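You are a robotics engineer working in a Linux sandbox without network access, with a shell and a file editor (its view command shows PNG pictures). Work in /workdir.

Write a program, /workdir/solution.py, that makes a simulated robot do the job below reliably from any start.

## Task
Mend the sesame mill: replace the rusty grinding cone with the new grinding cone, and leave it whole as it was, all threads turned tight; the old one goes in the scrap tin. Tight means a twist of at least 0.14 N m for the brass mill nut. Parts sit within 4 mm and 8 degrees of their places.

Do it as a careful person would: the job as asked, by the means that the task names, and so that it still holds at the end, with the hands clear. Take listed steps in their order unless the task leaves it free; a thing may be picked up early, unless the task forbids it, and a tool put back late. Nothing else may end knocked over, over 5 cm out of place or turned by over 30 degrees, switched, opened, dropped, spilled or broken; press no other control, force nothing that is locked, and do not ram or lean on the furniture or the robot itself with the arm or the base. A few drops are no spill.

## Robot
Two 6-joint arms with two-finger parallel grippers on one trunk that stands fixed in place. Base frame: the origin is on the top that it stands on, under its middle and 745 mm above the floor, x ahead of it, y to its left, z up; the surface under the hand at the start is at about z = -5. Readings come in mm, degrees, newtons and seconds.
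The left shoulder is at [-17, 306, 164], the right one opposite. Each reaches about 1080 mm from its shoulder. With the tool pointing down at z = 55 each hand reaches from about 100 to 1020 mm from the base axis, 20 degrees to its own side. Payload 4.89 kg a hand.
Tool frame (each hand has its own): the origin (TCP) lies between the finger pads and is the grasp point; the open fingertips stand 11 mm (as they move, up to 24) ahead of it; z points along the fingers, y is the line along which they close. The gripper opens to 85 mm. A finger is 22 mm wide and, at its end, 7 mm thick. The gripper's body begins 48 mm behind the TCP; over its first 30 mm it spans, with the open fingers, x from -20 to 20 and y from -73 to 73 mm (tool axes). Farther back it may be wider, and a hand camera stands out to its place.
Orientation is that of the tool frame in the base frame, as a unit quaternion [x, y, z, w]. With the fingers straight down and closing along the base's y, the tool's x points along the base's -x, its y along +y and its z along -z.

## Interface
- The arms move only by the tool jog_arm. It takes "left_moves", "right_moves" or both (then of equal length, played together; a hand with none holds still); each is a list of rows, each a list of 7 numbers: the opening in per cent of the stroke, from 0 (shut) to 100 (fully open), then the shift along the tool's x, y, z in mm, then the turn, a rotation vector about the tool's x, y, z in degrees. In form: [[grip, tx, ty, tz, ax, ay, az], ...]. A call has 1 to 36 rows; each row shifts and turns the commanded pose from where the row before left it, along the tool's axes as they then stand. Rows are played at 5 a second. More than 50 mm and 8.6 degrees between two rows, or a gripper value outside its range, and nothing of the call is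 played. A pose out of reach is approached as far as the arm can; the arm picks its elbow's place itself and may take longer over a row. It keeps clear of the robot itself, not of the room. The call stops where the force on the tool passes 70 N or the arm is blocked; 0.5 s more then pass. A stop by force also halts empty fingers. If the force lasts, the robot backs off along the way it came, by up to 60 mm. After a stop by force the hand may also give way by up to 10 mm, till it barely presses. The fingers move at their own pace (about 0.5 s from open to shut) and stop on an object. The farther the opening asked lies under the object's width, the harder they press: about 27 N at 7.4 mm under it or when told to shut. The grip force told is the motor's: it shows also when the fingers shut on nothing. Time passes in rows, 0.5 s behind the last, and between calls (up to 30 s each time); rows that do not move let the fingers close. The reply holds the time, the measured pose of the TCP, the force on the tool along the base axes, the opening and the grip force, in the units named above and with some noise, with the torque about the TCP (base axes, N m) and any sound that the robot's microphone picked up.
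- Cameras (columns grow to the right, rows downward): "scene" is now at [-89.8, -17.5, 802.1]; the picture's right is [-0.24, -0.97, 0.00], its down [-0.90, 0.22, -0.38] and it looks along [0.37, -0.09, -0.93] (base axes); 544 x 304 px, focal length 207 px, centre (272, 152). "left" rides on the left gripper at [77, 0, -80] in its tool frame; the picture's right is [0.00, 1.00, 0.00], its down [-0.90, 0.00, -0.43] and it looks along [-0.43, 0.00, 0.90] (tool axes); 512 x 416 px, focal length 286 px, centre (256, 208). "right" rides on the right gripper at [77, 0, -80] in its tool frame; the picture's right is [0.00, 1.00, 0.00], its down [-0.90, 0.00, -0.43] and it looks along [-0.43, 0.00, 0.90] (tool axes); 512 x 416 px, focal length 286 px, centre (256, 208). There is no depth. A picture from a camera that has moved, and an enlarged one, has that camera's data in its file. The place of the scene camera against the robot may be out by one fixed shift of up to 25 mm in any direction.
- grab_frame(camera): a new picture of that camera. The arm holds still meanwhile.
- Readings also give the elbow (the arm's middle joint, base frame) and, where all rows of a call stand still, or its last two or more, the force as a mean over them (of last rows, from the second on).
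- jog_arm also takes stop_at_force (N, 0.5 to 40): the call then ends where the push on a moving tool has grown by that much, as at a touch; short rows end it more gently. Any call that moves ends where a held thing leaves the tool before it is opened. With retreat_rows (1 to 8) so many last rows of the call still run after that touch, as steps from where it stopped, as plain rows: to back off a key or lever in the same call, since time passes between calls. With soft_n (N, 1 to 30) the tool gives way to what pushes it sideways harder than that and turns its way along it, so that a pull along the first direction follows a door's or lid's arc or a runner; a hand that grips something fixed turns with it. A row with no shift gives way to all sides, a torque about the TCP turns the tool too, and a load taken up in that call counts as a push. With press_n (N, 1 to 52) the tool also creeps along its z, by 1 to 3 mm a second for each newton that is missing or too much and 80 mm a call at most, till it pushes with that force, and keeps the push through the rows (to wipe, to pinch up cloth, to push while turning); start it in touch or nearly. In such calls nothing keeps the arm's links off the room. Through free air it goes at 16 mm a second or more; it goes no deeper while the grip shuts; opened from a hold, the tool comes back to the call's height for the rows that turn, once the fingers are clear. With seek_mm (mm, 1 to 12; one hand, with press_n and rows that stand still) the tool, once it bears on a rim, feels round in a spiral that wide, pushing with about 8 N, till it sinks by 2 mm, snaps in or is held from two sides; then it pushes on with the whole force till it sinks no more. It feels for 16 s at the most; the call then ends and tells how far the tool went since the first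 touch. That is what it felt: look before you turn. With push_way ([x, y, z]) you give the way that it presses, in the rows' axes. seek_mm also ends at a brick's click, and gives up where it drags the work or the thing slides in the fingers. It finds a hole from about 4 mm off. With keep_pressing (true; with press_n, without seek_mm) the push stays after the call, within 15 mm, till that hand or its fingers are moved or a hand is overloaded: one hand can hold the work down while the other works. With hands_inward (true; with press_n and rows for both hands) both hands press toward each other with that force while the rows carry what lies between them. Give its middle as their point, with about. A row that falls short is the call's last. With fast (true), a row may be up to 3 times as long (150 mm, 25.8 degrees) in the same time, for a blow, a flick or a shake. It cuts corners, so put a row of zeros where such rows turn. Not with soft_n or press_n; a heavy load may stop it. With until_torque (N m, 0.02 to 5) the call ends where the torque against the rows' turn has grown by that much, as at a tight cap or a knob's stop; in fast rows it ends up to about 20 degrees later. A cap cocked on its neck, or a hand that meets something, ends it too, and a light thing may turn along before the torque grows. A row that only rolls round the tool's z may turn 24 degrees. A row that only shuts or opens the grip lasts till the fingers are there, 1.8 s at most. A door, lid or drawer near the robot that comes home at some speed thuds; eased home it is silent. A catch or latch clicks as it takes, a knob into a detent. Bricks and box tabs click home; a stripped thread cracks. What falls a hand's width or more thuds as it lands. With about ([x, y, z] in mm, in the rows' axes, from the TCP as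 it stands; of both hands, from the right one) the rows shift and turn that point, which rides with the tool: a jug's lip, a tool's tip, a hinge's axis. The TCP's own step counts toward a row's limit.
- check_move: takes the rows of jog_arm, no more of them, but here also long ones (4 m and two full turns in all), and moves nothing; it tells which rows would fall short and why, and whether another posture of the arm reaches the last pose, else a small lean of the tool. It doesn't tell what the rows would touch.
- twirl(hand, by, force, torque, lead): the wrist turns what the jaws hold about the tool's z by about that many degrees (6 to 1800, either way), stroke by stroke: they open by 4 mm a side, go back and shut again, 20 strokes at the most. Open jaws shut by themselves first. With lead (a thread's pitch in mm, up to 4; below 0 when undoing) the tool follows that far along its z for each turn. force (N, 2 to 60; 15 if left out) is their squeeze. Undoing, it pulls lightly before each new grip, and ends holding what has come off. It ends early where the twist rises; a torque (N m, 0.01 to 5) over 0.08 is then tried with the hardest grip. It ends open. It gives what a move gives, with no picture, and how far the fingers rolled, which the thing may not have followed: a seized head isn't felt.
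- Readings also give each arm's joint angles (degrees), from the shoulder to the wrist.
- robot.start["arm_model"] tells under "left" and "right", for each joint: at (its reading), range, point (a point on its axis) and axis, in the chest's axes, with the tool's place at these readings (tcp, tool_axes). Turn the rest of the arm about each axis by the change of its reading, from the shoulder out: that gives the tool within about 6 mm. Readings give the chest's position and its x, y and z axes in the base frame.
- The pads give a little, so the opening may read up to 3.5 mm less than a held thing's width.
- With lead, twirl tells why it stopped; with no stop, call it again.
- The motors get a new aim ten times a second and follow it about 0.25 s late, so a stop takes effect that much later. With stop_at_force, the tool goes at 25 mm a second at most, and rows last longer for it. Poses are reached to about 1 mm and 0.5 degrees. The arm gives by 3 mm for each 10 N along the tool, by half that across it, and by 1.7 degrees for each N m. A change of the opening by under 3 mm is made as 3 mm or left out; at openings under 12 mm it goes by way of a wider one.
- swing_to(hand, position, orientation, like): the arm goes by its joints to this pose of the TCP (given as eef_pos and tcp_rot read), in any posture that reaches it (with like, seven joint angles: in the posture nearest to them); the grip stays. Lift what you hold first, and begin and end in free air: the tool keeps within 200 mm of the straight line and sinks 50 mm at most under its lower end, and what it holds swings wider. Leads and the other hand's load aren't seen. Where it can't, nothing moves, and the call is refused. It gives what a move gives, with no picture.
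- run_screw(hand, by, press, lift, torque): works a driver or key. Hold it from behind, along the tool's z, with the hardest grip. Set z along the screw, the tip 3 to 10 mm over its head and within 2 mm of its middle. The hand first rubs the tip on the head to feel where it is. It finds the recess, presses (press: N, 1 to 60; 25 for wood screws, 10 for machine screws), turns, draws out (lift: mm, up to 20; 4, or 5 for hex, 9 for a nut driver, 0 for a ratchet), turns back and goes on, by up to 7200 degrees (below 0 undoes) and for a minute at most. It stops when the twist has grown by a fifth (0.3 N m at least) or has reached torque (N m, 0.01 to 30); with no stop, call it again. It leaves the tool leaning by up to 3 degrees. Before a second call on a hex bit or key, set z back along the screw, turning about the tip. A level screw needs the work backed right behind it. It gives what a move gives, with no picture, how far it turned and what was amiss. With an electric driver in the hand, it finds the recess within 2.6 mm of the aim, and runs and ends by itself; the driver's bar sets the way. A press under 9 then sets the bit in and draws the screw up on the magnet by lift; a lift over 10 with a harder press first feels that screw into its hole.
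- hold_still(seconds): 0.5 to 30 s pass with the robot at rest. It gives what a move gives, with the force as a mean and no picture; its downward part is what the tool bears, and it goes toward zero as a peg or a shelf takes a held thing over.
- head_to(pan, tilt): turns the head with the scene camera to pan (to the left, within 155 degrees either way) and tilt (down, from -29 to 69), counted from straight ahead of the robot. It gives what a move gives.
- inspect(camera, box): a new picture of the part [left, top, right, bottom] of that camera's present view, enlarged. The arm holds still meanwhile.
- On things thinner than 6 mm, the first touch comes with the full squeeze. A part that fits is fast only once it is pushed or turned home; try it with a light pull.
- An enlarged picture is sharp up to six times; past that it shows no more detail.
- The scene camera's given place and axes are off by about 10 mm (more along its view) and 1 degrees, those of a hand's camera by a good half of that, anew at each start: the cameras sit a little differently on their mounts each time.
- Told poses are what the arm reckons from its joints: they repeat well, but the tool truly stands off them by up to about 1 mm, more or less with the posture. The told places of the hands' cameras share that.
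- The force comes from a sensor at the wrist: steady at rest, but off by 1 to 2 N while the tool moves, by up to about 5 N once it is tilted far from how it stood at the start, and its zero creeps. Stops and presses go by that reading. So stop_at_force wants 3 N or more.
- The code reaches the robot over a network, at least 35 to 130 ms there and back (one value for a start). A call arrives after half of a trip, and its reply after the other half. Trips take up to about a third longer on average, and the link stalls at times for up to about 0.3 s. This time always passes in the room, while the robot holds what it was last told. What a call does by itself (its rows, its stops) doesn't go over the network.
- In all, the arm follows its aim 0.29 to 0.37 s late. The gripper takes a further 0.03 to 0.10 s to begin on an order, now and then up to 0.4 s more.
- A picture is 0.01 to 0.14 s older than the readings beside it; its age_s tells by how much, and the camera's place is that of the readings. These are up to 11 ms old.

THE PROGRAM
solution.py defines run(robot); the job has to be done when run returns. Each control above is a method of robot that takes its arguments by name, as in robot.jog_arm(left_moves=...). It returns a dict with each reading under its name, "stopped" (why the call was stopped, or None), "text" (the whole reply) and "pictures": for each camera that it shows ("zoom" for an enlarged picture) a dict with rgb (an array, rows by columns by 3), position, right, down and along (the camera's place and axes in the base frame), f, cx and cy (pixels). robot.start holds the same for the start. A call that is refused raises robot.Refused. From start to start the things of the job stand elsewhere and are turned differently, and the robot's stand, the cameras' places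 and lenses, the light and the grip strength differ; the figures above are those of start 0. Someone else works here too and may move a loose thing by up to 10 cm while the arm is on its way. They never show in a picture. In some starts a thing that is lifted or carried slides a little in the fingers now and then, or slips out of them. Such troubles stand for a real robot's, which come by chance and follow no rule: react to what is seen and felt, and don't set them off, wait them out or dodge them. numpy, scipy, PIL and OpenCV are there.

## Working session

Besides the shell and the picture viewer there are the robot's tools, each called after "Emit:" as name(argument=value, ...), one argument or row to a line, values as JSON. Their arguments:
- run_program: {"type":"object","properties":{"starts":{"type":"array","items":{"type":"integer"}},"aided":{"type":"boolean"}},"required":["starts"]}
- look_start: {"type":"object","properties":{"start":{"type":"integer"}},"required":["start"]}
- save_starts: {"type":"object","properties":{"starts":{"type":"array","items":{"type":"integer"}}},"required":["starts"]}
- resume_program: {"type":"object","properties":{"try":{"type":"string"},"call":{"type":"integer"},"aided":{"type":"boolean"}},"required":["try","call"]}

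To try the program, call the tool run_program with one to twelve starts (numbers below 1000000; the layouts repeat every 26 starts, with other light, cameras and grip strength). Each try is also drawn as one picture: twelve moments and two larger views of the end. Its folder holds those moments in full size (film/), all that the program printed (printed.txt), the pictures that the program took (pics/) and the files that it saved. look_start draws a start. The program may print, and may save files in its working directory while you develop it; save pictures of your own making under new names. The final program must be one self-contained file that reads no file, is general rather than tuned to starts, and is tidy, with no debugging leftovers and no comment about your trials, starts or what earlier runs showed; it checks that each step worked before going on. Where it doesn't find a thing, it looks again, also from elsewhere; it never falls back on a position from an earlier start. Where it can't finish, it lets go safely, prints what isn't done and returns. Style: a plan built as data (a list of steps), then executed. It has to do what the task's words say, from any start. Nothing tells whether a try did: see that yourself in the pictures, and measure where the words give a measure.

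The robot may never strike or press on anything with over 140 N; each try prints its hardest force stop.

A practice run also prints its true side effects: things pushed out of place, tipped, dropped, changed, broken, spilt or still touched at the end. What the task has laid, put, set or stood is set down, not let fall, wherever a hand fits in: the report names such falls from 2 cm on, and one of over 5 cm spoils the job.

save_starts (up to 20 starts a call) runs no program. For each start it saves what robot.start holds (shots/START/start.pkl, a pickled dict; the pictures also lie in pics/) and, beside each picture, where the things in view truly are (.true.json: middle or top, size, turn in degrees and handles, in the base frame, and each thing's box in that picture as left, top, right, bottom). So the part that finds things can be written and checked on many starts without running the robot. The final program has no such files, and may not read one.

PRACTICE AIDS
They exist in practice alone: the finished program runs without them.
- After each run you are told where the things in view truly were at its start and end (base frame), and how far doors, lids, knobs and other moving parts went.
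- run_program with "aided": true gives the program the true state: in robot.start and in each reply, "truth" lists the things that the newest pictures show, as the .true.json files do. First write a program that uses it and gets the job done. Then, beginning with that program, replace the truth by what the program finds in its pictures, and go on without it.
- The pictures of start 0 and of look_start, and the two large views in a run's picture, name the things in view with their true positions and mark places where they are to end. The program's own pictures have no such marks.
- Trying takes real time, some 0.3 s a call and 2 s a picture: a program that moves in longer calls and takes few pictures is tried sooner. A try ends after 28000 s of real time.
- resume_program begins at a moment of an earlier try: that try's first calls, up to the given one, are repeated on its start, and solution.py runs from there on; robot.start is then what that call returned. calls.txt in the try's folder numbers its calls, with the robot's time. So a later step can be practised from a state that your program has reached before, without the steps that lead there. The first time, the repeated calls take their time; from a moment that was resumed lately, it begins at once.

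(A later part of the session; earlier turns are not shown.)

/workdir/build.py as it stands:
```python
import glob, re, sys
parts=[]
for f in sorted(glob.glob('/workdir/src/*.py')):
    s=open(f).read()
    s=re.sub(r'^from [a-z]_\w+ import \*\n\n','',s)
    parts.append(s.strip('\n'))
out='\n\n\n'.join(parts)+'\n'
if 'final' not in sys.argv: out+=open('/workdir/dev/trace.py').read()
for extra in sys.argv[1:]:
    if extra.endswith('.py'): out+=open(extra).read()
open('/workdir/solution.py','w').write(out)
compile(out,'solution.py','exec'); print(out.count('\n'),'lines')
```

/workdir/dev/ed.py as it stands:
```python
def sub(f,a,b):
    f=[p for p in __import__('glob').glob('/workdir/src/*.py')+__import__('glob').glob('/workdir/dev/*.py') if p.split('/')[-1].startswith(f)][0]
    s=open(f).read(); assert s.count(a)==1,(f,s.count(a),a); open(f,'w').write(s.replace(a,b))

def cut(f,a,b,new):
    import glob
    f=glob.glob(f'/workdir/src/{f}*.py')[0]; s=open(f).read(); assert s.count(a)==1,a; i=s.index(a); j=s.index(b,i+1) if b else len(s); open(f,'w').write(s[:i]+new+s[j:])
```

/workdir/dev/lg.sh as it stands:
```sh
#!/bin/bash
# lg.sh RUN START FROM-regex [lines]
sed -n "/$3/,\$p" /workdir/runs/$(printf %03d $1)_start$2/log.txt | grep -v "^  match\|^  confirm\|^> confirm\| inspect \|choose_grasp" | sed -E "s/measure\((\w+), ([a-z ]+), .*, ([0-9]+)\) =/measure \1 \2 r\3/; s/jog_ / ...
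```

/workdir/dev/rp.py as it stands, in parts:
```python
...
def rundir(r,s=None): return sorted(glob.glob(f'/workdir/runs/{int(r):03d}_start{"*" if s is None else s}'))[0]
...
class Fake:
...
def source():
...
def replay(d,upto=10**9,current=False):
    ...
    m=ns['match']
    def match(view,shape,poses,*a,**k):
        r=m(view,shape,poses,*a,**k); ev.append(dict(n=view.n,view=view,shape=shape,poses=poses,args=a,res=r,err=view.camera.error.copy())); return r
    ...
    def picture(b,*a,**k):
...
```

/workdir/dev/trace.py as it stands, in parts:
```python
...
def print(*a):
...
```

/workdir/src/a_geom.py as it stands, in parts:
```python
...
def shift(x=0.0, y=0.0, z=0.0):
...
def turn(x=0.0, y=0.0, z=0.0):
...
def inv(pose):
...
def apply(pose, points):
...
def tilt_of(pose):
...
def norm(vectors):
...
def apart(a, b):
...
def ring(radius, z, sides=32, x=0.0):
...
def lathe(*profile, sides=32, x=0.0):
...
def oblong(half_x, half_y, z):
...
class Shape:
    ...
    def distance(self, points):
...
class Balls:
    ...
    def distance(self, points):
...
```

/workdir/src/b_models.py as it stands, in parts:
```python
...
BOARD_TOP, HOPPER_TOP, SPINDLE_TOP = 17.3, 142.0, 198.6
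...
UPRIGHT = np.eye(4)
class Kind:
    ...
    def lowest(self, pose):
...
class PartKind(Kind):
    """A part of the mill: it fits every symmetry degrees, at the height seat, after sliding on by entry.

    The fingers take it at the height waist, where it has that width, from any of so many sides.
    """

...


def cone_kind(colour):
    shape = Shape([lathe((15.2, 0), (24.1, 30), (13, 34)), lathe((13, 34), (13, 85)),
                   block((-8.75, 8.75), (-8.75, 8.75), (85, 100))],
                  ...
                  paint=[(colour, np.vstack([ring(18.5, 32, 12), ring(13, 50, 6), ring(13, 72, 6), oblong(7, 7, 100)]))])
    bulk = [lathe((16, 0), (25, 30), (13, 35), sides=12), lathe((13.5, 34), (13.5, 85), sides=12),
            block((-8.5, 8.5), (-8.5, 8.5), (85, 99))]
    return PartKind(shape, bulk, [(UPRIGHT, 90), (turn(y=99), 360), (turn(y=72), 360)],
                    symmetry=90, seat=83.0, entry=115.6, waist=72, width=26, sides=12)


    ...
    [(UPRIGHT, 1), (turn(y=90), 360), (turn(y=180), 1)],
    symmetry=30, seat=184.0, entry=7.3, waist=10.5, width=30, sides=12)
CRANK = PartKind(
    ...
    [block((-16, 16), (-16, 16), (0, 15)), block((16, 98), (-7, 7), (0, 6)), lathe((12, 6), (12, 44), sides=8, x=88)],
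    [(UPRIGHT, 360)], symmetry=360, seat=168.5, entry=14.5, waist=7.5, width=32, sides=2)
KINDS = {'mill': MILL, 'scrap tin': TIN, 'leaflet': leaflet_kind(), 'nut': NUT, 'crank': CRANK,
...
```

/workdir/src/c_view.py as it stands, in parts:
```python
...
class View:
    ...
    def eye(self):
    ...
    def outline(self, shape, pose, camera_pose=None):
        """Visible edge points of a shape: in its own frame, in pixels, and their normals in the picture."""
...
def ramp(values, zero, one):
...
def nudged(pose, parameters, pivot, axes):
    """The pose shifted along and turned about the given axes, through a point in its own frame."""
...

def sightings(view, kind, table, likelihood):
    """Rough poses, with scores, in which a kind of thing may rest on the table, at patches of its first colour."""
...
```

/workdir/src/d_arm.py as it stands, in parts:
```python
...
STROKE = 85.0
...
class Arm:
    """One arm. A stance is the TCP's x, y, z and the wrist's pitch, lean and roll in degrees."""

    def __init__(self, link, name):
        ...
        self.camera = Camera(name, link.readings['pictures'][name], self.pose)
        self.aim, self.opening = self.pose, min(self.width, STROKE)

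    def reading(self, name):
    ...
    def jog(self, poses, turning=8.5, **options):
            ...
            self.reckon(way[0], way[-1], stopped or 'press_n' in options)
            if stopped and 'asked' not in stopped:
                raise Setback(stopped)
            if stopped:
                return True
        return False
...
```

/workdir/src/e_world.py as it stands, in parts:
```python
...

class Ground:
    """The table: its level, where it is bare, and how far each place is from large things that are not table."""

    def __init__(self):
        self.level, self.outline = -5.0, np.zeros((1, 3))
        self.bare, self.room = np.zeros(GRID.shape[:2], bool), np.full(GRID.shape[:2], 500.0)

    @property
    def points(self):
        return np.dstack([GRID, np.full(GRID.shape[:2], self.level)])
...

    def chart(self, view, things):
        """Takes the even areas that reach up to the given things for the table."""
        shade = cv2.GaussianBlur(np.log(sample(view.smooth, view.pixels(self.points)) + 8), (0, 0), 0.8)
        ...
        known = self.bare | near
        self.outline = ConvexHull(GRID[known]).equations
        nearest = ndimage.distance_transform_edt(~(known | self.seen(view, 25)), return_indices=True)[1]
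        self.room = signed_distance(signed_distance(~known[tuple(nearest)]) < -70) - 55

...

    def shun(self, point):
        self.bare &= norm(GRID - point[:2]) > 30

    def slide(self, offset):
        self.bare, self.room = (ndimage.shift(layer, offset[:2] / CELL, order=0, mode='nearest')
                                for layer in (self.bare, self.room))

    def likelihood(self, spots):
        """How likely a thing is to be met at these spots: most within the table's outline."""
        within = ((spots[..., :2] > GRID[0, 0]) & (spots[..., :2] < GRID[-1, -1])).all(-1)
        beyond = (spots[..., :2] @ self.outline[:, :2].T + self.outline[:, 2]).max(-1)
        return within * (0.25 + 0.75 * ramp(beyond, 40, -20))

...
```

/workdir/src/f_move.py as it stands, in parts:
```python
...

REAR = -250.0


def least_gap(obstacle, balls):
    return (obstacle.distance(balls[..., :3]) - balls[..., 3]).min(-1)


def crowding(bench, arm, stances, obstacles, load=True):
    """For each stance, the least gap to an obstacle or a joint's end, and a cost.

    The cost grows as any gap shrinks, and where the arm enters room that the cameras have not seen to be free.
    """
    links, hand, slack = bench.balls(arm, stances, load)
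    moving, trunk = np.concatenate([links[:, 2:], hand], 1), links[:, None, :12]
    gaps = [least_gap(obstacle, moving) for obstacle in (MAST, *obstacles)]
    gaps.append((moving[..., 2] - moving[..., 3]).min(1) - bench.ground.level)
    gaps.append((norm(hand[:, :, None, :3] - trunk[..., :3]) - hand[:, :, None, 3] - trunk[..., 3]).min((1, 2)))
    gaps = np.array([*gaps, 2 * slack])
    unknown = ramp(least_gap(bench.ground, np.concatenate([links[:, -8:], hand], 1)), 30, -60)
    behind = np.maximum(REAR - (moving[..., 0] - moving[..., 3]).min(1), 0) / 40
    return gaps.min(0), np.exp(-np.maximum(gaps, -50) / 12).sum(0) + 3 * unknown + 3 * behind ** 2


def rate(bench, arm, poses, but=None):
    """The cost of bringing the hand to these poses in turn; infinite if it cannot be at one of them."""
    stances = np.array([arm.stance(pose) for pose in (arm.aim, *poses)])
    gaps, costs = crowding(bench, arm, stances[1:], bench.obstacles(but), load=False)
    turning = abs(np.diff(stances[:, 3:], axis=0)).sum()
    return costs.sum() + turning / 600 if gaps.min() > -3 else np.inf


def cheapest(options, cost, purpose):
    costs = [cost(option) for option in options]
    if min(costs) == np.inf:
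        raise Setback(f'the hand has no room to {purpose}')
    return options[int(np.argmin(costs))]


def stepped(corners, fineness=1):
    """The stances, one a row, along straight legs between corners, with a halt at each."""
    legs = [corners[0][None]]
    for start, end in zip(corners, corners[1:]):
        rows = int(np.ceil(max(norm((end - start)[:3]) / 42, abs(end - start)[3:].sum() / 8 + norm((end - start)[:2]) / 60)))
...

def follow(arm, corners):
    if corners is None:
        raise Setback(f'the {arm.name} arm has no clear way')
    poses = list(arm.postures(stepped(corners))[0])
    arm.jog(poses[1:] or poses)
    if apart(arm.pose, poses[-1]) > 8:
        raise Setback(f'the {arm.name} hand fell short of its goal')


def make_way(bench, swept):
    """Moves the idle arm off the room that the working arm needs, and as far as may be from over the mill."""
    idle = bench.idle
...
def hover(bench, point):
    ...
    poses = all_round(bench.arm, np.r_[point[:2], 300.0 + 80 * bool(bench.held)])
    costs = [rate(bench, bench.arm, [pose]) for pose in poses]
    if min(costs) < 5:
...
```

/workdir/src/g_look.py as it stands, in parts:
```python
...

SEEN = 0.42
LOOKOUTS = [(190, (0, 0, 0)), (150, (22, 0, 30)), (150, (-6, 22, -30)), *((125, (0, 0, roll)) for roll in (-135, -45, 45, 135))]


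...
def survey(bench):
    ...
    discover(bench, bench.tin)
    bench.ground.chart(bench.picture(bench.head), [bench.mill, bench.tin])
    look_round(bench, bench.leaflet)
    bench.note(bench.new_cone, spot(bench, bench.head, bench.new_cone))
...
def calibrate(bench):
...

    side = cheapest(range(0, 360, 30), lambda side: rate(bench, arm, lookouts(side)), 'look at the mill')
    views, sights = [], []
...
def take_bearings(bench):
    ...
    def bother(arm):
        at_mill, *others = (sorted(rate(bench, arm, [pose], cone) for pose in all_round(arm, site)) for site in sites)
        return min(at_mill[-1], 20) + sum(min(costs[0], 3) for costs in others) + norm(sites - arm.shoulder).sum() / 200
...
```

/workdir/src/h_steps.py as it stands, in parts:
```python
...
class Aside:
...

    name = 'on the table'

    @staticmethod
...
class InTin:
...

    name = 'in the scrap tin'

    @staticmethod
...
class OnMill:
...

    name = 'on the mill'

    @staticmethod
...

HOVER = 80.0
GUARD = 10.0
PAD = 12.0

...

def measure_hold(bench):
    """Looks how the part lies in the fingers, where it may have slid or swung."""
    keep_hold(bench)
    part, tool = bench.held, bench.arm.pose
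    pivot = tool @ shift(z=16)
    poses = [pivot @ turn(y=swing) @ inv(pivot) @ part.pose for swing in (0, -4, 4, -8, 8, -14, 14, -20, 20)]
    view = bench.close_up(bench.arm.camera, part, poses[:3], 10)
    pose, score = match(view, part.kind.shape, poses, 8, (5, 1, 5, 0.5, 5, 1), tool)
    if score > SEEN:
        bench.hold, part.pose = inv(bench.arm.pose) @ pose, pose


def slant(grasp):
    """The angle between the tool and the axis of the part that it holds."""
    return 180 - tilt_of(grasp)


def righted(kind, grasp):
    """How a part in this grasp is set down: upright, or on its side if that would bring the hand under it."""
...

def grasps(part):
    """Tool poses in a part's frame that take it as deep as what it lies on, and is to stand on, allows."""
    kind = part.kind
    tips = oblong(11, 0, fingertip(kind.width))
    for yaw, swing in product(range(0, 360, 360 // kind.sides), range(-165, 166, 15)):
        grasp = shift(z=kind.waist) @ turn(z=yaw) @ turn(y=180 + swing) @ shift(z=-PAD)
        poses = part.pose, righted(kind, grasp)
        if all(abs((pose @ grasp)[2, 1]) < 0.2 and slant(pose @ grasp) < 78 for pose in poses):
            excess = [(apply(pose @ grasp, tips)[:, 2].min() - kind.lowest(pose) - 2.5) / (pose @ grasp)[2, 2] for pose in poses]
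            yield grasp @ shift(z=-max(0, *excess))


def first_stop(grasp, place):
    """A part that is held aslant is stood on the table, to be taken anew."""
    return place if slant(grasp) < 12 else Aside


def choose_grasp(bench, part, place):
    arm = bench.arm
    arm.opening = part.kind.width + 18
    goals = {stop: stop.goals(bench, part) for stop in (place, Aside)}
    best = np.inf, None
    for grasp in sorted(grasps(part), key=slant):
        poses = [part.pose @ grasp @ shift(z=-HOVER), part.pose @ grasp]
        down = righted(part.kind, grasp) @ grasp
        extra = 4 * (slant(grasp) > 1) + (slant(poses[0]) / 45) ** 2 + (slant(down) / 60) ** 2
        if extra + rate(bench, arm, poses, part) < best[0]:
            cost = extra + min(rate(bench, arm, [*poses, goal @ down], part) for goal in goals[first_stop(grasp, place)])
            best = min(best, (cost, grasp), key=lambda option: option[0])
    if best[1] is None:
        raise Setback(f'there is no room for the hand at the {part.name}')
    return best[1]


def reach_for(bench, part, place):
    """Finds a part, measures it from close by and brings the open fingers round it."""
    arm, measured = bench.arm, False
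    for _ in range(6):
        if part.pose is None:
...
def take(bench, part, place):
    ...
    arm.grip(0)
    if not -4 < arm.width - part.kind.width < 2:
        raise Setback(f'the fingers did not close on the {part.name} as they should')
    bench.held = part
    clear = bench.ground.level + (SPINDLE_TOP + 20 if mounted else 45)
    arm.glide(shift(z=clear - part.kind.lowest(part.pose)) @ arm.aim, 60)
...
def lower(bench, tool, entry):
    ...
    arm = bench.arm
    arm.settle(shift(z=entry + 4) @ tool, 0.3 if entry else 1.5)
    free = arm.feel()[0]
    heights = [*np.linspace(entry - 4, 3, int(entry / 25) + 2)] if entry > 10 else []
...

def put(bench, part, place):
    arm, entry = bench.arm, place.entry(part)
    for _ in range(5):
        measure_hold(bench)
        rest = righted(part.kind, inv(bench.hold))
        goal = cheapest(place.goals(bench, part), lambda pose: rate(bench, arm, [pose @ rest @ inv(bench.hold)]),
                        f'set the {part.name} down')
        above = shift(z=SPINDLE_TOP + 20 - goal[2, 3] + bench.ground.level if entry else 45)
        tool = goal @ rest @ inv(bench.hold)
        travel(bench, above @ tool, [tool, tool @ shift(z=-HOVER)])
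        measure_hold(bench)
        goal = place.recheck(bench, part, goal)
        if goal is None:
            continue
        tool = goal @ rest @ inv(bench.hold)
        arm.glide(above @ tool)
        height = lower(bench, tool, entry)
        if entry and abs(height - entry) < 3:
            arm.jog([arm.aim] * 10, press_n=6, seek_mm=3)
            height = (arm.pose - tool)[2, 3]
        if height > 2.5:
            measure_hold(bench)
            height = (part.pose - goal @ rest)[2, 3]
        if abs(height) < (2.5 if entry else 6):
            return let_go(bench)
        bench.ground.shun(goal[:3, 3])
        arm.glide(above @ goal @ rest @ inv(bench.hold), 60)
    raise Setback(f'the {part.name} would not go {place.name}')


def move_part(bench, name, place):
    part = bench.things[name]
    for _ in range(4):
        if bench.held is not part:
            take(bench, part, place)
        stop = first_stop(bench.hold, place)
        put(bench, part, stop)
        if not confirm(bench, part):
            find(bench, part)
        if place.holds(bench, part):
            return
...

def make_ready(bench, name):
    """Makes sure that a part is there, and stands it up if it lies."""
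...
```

```bash
cd /workdir && cat > /tmp/e.py <<'E'
import sys; sys.path.insert(0,'/workdir/dev')
from ed import sub,cut
sub('b_','lathe((15.2, 0), (24.1, 30), (13, 34))','lathe((16.5, 0), (24, 30), (13, 34))')
sub('b_','lathe((16, 0), (25, 30)','lathe((17, 0), (25, 30)')
sub('b_','''    return PartKind(shape, bulk, [(UPRIGHT, 90), (turn(y=99), 360), (turn(y=72), 360)],
                    symmetry=90, seat=83.0, entry=115.6, waist=72, width=26, sides=12)''','''    rests = [(UPRIGHT, 90), (turn(y=99.5) @ turn(z=22.5), 360), (turn(y=72) @ turn(z=22.5), 360)]
    return PartKind(shape, bulk, rests, symmetry=90, seat=83.0, entry=115.6,
                    waist=72, width=24, sides=np.arange(22.5, 360, 45))''')
sub('b_','width=30, sides=12)','width=30, sides=range(0, 360, 30))')
sub('b_','width=32, sides=2)','width=32, sides=(0, 180))')
sub('b_','from any of so many sides.','turned by any of the angles in sides.')
cut('c_','def match(','def sightings','''def match(view, shape, poses, radius, spread, axes=np.eye(4)):
    """The best fitting pose near any of the given ones, with its agreement: a coarse search, then fine ones."""
    grain = float(np.clip(min(radius / 10, 2 * shape.grain), 0.8, max(3.0, shape.grain)))
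    rough = [pose for pose, _ in search(view, shape, poses, radius, grain)[:3]]
    if not rough:
        return poses[0], 0.0
    fits = [refine(view, shape, pose, spread, axes, np.geomspace(2.5 * grain, 0.4, 7)) for pose in rough]
    near = [nudged(pose, (0, 0, 0, 0, 0, share * spread[5]), shape.middle, axes)
            for pose in rough for share in (-0.3, -0.15, 0, 0.15, 0.3)]
    fits += [refine(view, shape, pose, spread, axes, (1.5, 1, 0.7, 0.5, 0.4))
             for pose, _ in search(view, shape, near, 3 + grain, 0.6)[:2]]
    best = max(fits, key=lambda fit: fit[1])
    fits = [refine(view, shape, pose, spread, axes, (0.6, 0.4, 0.4)) for pose, _ in search(view, shape, best[:1], 4, 0.3)]
    return max([best, *fits], key=lambda fit: fit[1])


''')
# room outline
sub('e_','''    """The table: its level, where it is bare, and how far each place is from large things that are not table."""

    def __init__(self):
        self.level, self.outline = -5.0, np.zeros((1, 3))
''','''    """The table: its level, where it is bare, and how far each place is from large things that are not table.

    outline bounds the table as far as it was seen, and walls the room as far as it is known to be free.
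    """

    def __init__(self):
        self.level, self.outline, self.walls = -5.0, np.zeros((1, 3)), np.array([[0, 0, -500]])
''')
sub('e_','''    def chart(self, view, things):
        """Takes the even areas that reach up to the given things for the table."""''','''    def chart(self, view, things, free):
        """Takes the even areas that reach up to the given things for the table; free are further points in the room."""''')
sub('e_','''        self.outline = ConvexHull(GRID[known]).equations
''','''        self.outline = ConvexHull(GRID[known]).equations
        self.walls = ConvexHull(np.vstack([GRID[known], free[:, :2]])).equations
''')
sub('e_','''        beyond = (spots[..., :2] @ self.outline[:, :2].T + self.outline[:, 2]).max(-1)
        return within * (0.25 + 0.75 * ramp(beyond, 40, -20))''','''        return within * (0.25 + 0.75 * ramp(beyond(self.outline, spots), 40, -20))''')
sub('e_','''class Ground:''','''def beyond(bounds, points):
    return (points[..., :2] @ bounds[:, :2].T + bounds[:, 2]).max(-1)


class Ground:''')
sub('e_','''                                for layer in (self.bare, self.room))
''','''                                for layer in (self.bare, self.room))
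        for bounds in (self.outline, self.walls):
            bounds[:, 2] -= bounds[:, :2] @ offset[:2]
''')
sub('g_','''    bench.ground.chart(bench.picture(bench.head), [bench.mill, bench.tin])
''','''    free = [ring(ELBOW_ROOM, 0) + arm.shoulder for arm in (bench.arm, bench.idle)]
    free += [ring(90, 0) + arm.pose[:3, 3] for arm in (bench.arm, bench.idle)]
    bench.ground.chart(bench.picture(bench.head), [bench.mill, bench.tin], np.vstack(free))
''')
sub('g_','SEEN = 0.42\n','SEEN = 0.42\nELBOW_ROOM = 345.0\n')
sub('d_','''        self.aim, self.opening = self.pose, min(self.width, STROKE)
''','''        self.aim, self.opening, self.snags = self.pose, min(self.width, STROKE), []
''')
sub('d_','''    """One arm. A stance is the TCP's x, y, z and the wrist's pitch, lean and roll in degrees."""''',
'''    """One arm. A stance is the TCP's x, y, z and the wrist's pitch, lean and roll; snags are stances where it stuck."""''')
cut('f_','REAR = -250.0','def stepped','''
def least_gap(obstacle, balls):
    return (obstacle.distance(balls[..., :3]) - balls[..., 3]).min(-1)


def crowding(bench, arm, stances, obstacles, load=True):
    """For each stance, the least gap to an obstacle or a joint's end, and a cost.

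    The cost grows as any gap shrinks, where the arm enters room that is not known to be free, and near snags.
    """
    links, hand, slack = bench.balls(arm, stances, load)
    moving, trunk = np.concatenate([links[:, 2:], hand], 1), links[:, None, :12]
    gaps = [least_gap(obstacle, moving) for obstacle in obstacles] + [least_gap(MAST, moving) - 10]
    gaps.append((moving[..., 2] - moving[..., 3]).min(1) - bench.ground.level)
    gaps.append((norm(hand[:, :, None, :3] - trunk[..., :3]) - hand[:, :, None, 3] - trunk[..., 3]).min((1, 2)))
    gaps = np.array([*gaps, 2 * slack])
    costs = np.exp(-np.maximum(gaps, -50) / 12).sum(0)
    costs += 3 * ramp(least_gap(bench.ground, np.concatenate([links[:, -8:], hand], 1)), 30, -60)
    costs += 3 * np.maximum((beyond(bench.ground.walls, moving) + moving[..., 3]).max(1) / 35 + 1, 0) ** 2
    for snag in arm.snags:
        costs += 10 * ramp(norm(links - arm.postures(snag[None])[1])[:, -8:].mean(1), 120, 30)
    return gaps.min(0), costs


def rate(bench, arm, poses, but=None, start=None):
    """For each pose, the cost of having the hand there and of turning it so; infinite where it has no room."""
    stances = np.array([arm.stance(pose) for pose in poses])
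    gaps, costs = crowding(bench, arm, stances, bench.obstacles(but), load=False)
    turning = abs(stances - arm.stance(arm.aim if start is None else start))[:, 3:].sum(1)
    return np.where(gaps > -3, costs + turning / 600, np.inf)


def cheapest(options, costs, purpose):
    if min(costs, default=np.inf) == np.inf:
        raise Setback(f'the hand has no room to {purpose}')
    return options[int(np.argmin(costs))]


''')
cut('f_','def follow(','def make_way','''def follow(arm, corners):
    if corners is None:
        raise Setback(f'the {arm.name} arm has no clear way')
    poses = list(arm.postures(stepped(corners))[0])
    arm.jog(poses[1:] or poses)
    if apart(arm.pose, poses[-1]) > 5:
        arm.snags.append(corners[-1])
        raise Setback(f'the {arm.name} hand fell short of its goal')


''')
sub('d_','''            if stopped and 'asked' not in stopped:
''','''            if stopped and 'asked' not in stopped:
                if 'left the tool' not in stopped:
                    self.snags.append(self.stance(self.pose))
''')
sub('f_','costs = [rate(bench, bench.arm, [pose]) for pose in poses]','costs = rate(bench, bench.arm, poses)')
sub('g_','''    side = cheapest(range(0, 360, 30), lambda side: rate(bench, arm, lookouts(side)), 'look at the mill')''',
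'''    sides = range(0, 360, 30)
    side = cheapest(sides, [rate(bench, arm, lookouts(side)).sum() for side in sides], 'look at the mill')''')
sub('g_','sorted(rate(bench, arm, [pose], cone) for pose in all_round(arm, site))','sorted(rate(bench, arm, all_round(arm, site), cone))')

sub('h_',"    name = 'on the table'\n","    name, most_slant = 'on the table', 180\n")
sub('h_',"    name = 'in the scrap tin'\n","    name, most_slant = 'in the scrap tin', 50\n")
sub('h_',"    name = 'on the mill'\n","    name, most_slant = 'on the mill', 12\n")
sub('h_','HOVER = 80.0\n','HOVER = 80.0\nCLEAR = 45.0\n')
cut('h_','def measure_hold','def slant','''def measure_hold(bench):
    """Looks how the part lies in the fingers, where it may have slid, swung or turned; tells whether it was seen."""
    keep_hold(bench)
    part, tool = bench.held, bench.arm.pose
    pivot = tool @ shift(z=16)
    swung = [pivot @ turn(y=swing) @ inv(pivot) @ part.pose for swing in (0, -4, 4, -8, 8, -14, 14, -20, 20)]
    slid = [shift(z=-slide) @ pose @ turn(z=spin) for slide, pose, spin in product(range(0, 41, 5), swung[:3], (0, -22.5, 22.5, 45))]
    best = None, SEEN
    for poses in (swung, slid):
        if best[1] < 0.55:
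            view = bench.close_up(bench.arm.camera, part, poses[:3] if poses is swung else poses, 10)
            best = max(best, match(view, part.kind.shape, poses, 8, (5, 1, 5, 0.5, 5, 1), tool), key=lambda fit: fit[1])
    if best[0] is not None:
        bench.hold, part.pose = inv(bench.arm.pose) @ best[0], best[0]
    return best[0] is not None


''')
cut('h_','def grasps(','def reach_for','''def grasps(part):
    """Tool poses in a part's frame that take it as deep as what it lies on, and is to stand on, allows."""
    kind = part.kind
    tips = oblong(11, kind.width / 2 + 7, fingertip(kind.width))
    for yaw, swing in product(kind.sides, range(-165, 166, 15)):
        grasp = shift(z=kind.waist) @ turn(z=yaw) @ turn(y=180 + swing) @ shift(z=-PAD)
        poses = part.pose, righted(kind, grasp)
        if tilt_of(poses[1]) > max(tilt_of(part.pose) - 45, 1):
            continue
        if all(abs((pose @ grasp)[2, 1]) < 0.38 and slant(pose @ grasp) < 78 for pose in poses):
            excess = [(apply(pose @ grasp, tips)[:, 2].min() - kind.lowest(pose) - 2.5) / (pose @ grasp)[2, 2] for pose in poses]
            yield grasp @ shift(z=-max(0, *excess))


def first_stop(grasp, place):
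    """A part that is held too much aslant is stood on the table, to be taken anew."""
    return place if slant(grasp) < place.most_slant else Aside


def choose_grasp(bench, part, place):
    """The grasp that leaves the hand most room, both where it takes the part and where it sets it down."""
    arm = bench.arm
    arm.opening = part.kind.width + 18
    goals = {stop: stop.goals(bench, part) for stop in {place, Aside}}
    detour = 1 + rate(bench, arm, all_round(arm, apply(goals[place][0], (0, 0, part.kind.waist + 25))), part).min()

    def cost(grasp):
        tool, down, stop = part.pose @ grasp, righted(part.kind, grasp) @ grasp, first_stop(grasp, place)
        total = rate(bench, arm, [tool @ shift(z=-HOVER), tool], part).sum() + 10 * abs(tool[2, 1])
        if total < np.inf:
            total += rate(bench, arm, [goal @ down for goal in goals[stop]], part, tool).min()
        return total + (slant(grasp) > 1) + (slant(tool) / 45) ** 2 + (slant(down) / 55) ** 2 + (stop is not place) * min(detour, 50)

    options = list(grasps(part))
    return cheapest(options, [cost(grasp) for grasp in options], f'take the {part.name}')


''')
sub('h_','arm.width - part.kind.width < 2:','arm.width - part.kind.width < 2.5:')
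sub('h_','(SPINDLE_TOP + 20 if mounted else 45)','CLEAR + mounted * SPINDLE_TOP')
sub('h_','''    arm.settle(shift(z=entry + 4) @ tool, 0.3 if entry else 1.5)
''','''    if arm.glide(shift(z=entry + 4) @ tool, stop_at_force=GUARD):
        return (arm.pose - tool)[2, 3]
    arm.settle(shift(z=entry + 4) @ tool, 0.3 if entry else 1.5)
''')
cut('h_','def put(','def make_ready','''def put(bench, part, place):
    """Sets the held part in its place, or on the table if it cannot be seen how it lies in the fingers."""
    arm = bench.arm
    for _ in range(8):
        place = first_stop(bench.hold, place) if measure_hold(bench) else Aside
        entry, rest, goals = place.entry(part), righted(part.kind, inv(bench.hold)), place.goals(bench, part)
        goal = cheapest(goals, rate(bench, arm, [pose @ rest @ inv(bench.hold) for pose in goals]), f'set the {part.name} down')
        above = shift(z=CLEAR + (bench.ground.level + SPINDLE_TOP - goal[2, 3] if entry else 0))
        tool = goal @ rest @ inv(bench.hold)
        travel(bench, above @ tool, [tool, tool @ shift(z=-HOVER)])
        goal = place.recheck(bench, part, goal) if measure_hold(bench) or place is Aside else None
        if goal is None:
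            continue
        tool = goal @ rest @ inv(bench.hold)
        arm.glide(above @ tool)
        height = lower(bench, tool, entry)
        if entry and abs(height - entry) < 3:
            arm.jog([arm.aim] * 10, press_n=6, seek_mm=3)
            height = (arm.pose - tool)[2, 3]
        if height > 2.5 and measure_hold(bench):
            height = (part.pose - goal @ rest)[2, 3]
        if abs(height) < (2.5 if entry else 40):
            return let_go(bench)
        arm.glide(above @ goal @ rest @ inv(bench.hold), 60)
    raise Setback(f'the {part.name} would not go {place.name}')


def move_part(bench, name, place):
    part = bench.things[name]
    for _ in range(4):
        if bench.held is not part:
            take(bench, part, place)
        put(bench, part, place)
        if not confirm(bench, part):
            find(bench, part)
        if place.holds(bench, part):
            return
    raise Setback(f'the {name} is not seen {place.name}')


''')
sub('e_','''    def shun(self, point):
        self.bare &= norm(GRID - point[:2]) > 30

''','')
E
python /tmp/e.py && python build.py
cat > dev/bm.py <<'E'
"""re-run recorded matches with the current source: bm.py RUN starts... ; prints score changes"""
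import sys,time; sys.path.insert(0,'/workdir/dev')
from rp import *
new={}; exec(compile(source(),'new','exec'),new)
for s in sys.argv[2:]:
    s,_,upto=s.partition(':')
    ns,b,ev,views=replay(rundir(sys.argv[1],s),int(upto or 10**9)); name={id(k.shape):n for n,k in ns['KINDS'].items()}; out=[]; t0=time.process_time(); best={}
    for e in ev:
        e['view'].camera.error=e['err']; n=name[id(e['shape'])]
        r=new['match'](e['view'],new['KINDS'][n].shape,e['poses'],*e['args'])
        o=best.get((e['n'],n),(0,0)); best[e['n'],n]=max(o[0],e['res'][1]),max(o[1],r[1])
    print(s,len(ev),'%.1fs'%(time.process_time()-t0),' '.join(f'#{n}{nm[:3]} {a:.2f}>{c:.2f}' for (n,nm),(a,c) in best.items() if abs(a-c)>.02))
E
python dev/bm.py 21 17:70 121:55 7
```

```text
1799 lines
17 59 28.8s #17new 0.09>0.11 #27mil 0.65>0.75 #36new 0.42>0.46 #43new 0.46>0.31 #45new 0.43>0.52 #50new 0.28>0.30 #52new 0.26>0.24
121 39 18.1s #17new 0.36>0.38 #41new 0.48>0.52 #52new 0.41>0.37
7 65 25.2s #5scr 0.74>0.76 #128rus 0.50>0.52 #130rus 0.45>0.55 #139rus 0.78>0.74 #146new 0.60>0.66 #148new 0.60>0.64
```

```bash
cd /workdir && cat > /tmp/t.py <<'E'
import sys; sys.path.insert(0,'/workdir/dev')
from rp import *
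np.set_printoptions(suppress=True,precision=1,linewidth=200)
ns,b,ev,views=replay(rundir(21,0),17,True); globals().update({k:v for k,v in ns.items() if k!='print'})
print(b.arm.name,[(t.name,t.pose[:3,3]) for t in b.standing()])
for k in range(2):
    arm=b.arm
    for side in (0,90,180,270):
        poses=[facing(arm, apply(b.mill.pose, (0, 0, HOPPER_TOP)), d, apply(turn(z=side), w)) for d, w in LOOKOUTS]
        st=np.array([arm.stance(p) for p in poses]); links,hand,slack=b.balls(arm,st); mv=np.concatenate([links[:,2:],hand],1)
        print(arm.name,side,rate(b,arm,poses),{getattr(o,'name','x'):least_gap(o,mv)[:4] for o in b.obstacles() if least_gap(o,mv).min()<15})
    b.arm,b.idle=b.idle,b.arm
ns,b,ev,views=replay(rundir(21,17),39); arm=b.arm
links,hand,slack=b.balls(arm,arm.stance(arm.pose)[None]); mv=np.concatenate([links[:,2:],hand],1); g=(MAST.distance(mv[...,:3])-mv[...,3])[0]; print('mast gap',g.min(),mv[0,g.argmin()])
E
python /tmp/t.py; dev/lg.sh 21 3 "> put(crank" 200 | grep -E "travel|Setb|lower" | head -12
```

```text
right [('mill', array([ 240.5, -243.2,   -5. ])), ('scrap tin', array([301.3,  44.5, -17.9])), ('leaflet', array([-154.9, -291. ,   45.1])), ('crank', array([ 240.5, -243.2,  163.5])), ('new cone', array([  17.5, -166.5,   -5. ]))]
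right 0 [ 7.8  0.4  inf 10.2 10.  10.  10.2] {'mill': array([ 82.8,  65.9, -34.2,  56. ]), 'leaflet': array([ 19.7,  61.2, -30.4,  13.5]), 'crank': array([107.5,  50.9,  -4. ,  42.5]), 'new cone': array([14.5, 14.5, 65.8, 14.5])}
right 90 [ 7.8  inf  inf 10.2 10.  10.  10.2] {'mill': array([ 82.8, -34.3,  78.4,  56. ]), 'leaflet': array([ 19.7, -15.9, -61.1,  13.5]), 'crank': array([107.5,  -8.3,  71.5,  42.5]), 'new cone': array([14.5, 75.4, 23.5, 14.5])}
right 180 [ 7.8  inf  inf 10.2 10.  10.  10.2] {'leaflet': array([ 19.7, -59.2, -20.8,  13.5]), 'new cone': array([14.5, 14.5, 38.6, 14.5])}
right 270 [ 7.8  inf  0.3 10.2 10.  10.  10.2] {'leaflet': array([ 19.7, -23.7,  86.8,  13.5]), 'new cone': array([14.5, 42.1, 17.7, 14.5])}
left 0 [0.1 inf 0.1 0.2 0.1 0.1 0.3] {}
left 90 [0.1 0.2 0.1 0.2 0.1 0.1 0.3] {}
left 180 [0.1 0.2 inf 0.2 0.1 0.1 0.3] {'x': array([ 93.9, 151. ,  -8.8,  68. ])}
left 270 [0.1 0.4 0.5 0.2 0.1 0.1 0.3] {'x': array([ 93.9,  14.7, 107.5,  68. ])}
mast gap 14.440479163285026 [ 30.6 -80.3 110.5  17. ]
> travel((660.16 -115.90 71.00 y-89.7 t178.6)
 lower((660.03 -115.65 24.41 y-89.9 t179.3),0.00) = -6.71
> travel((690.16 -10.67 69.67 y-89.8 t179.3)
 lower((690.19 -10.75 24.64 y-89.8 t179.3),0.00) = -6.94
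> travel((659.43 94.51 69.36 y-119.8 t179.2)
 lower((659.76 94.50 24.70 y-119.8 t178.8),0.00) = -6.90
> travel((389.80 -25.62 69.98 y-89.8 t179.0)
 lower((389.82 -25.47 24.24 y-89.6 t179.4),0.00) = -7.24
> travel((435.67 93.64 69.97 y-59.6 t176.5)
 lower((436.16 92.96 25.61 y-59.8 t177.0),0.00) = -6.41
## Setback: the crank would not go on the table.
> travel((509.73 212.78 70.76 y-89.9 t177.0)
```

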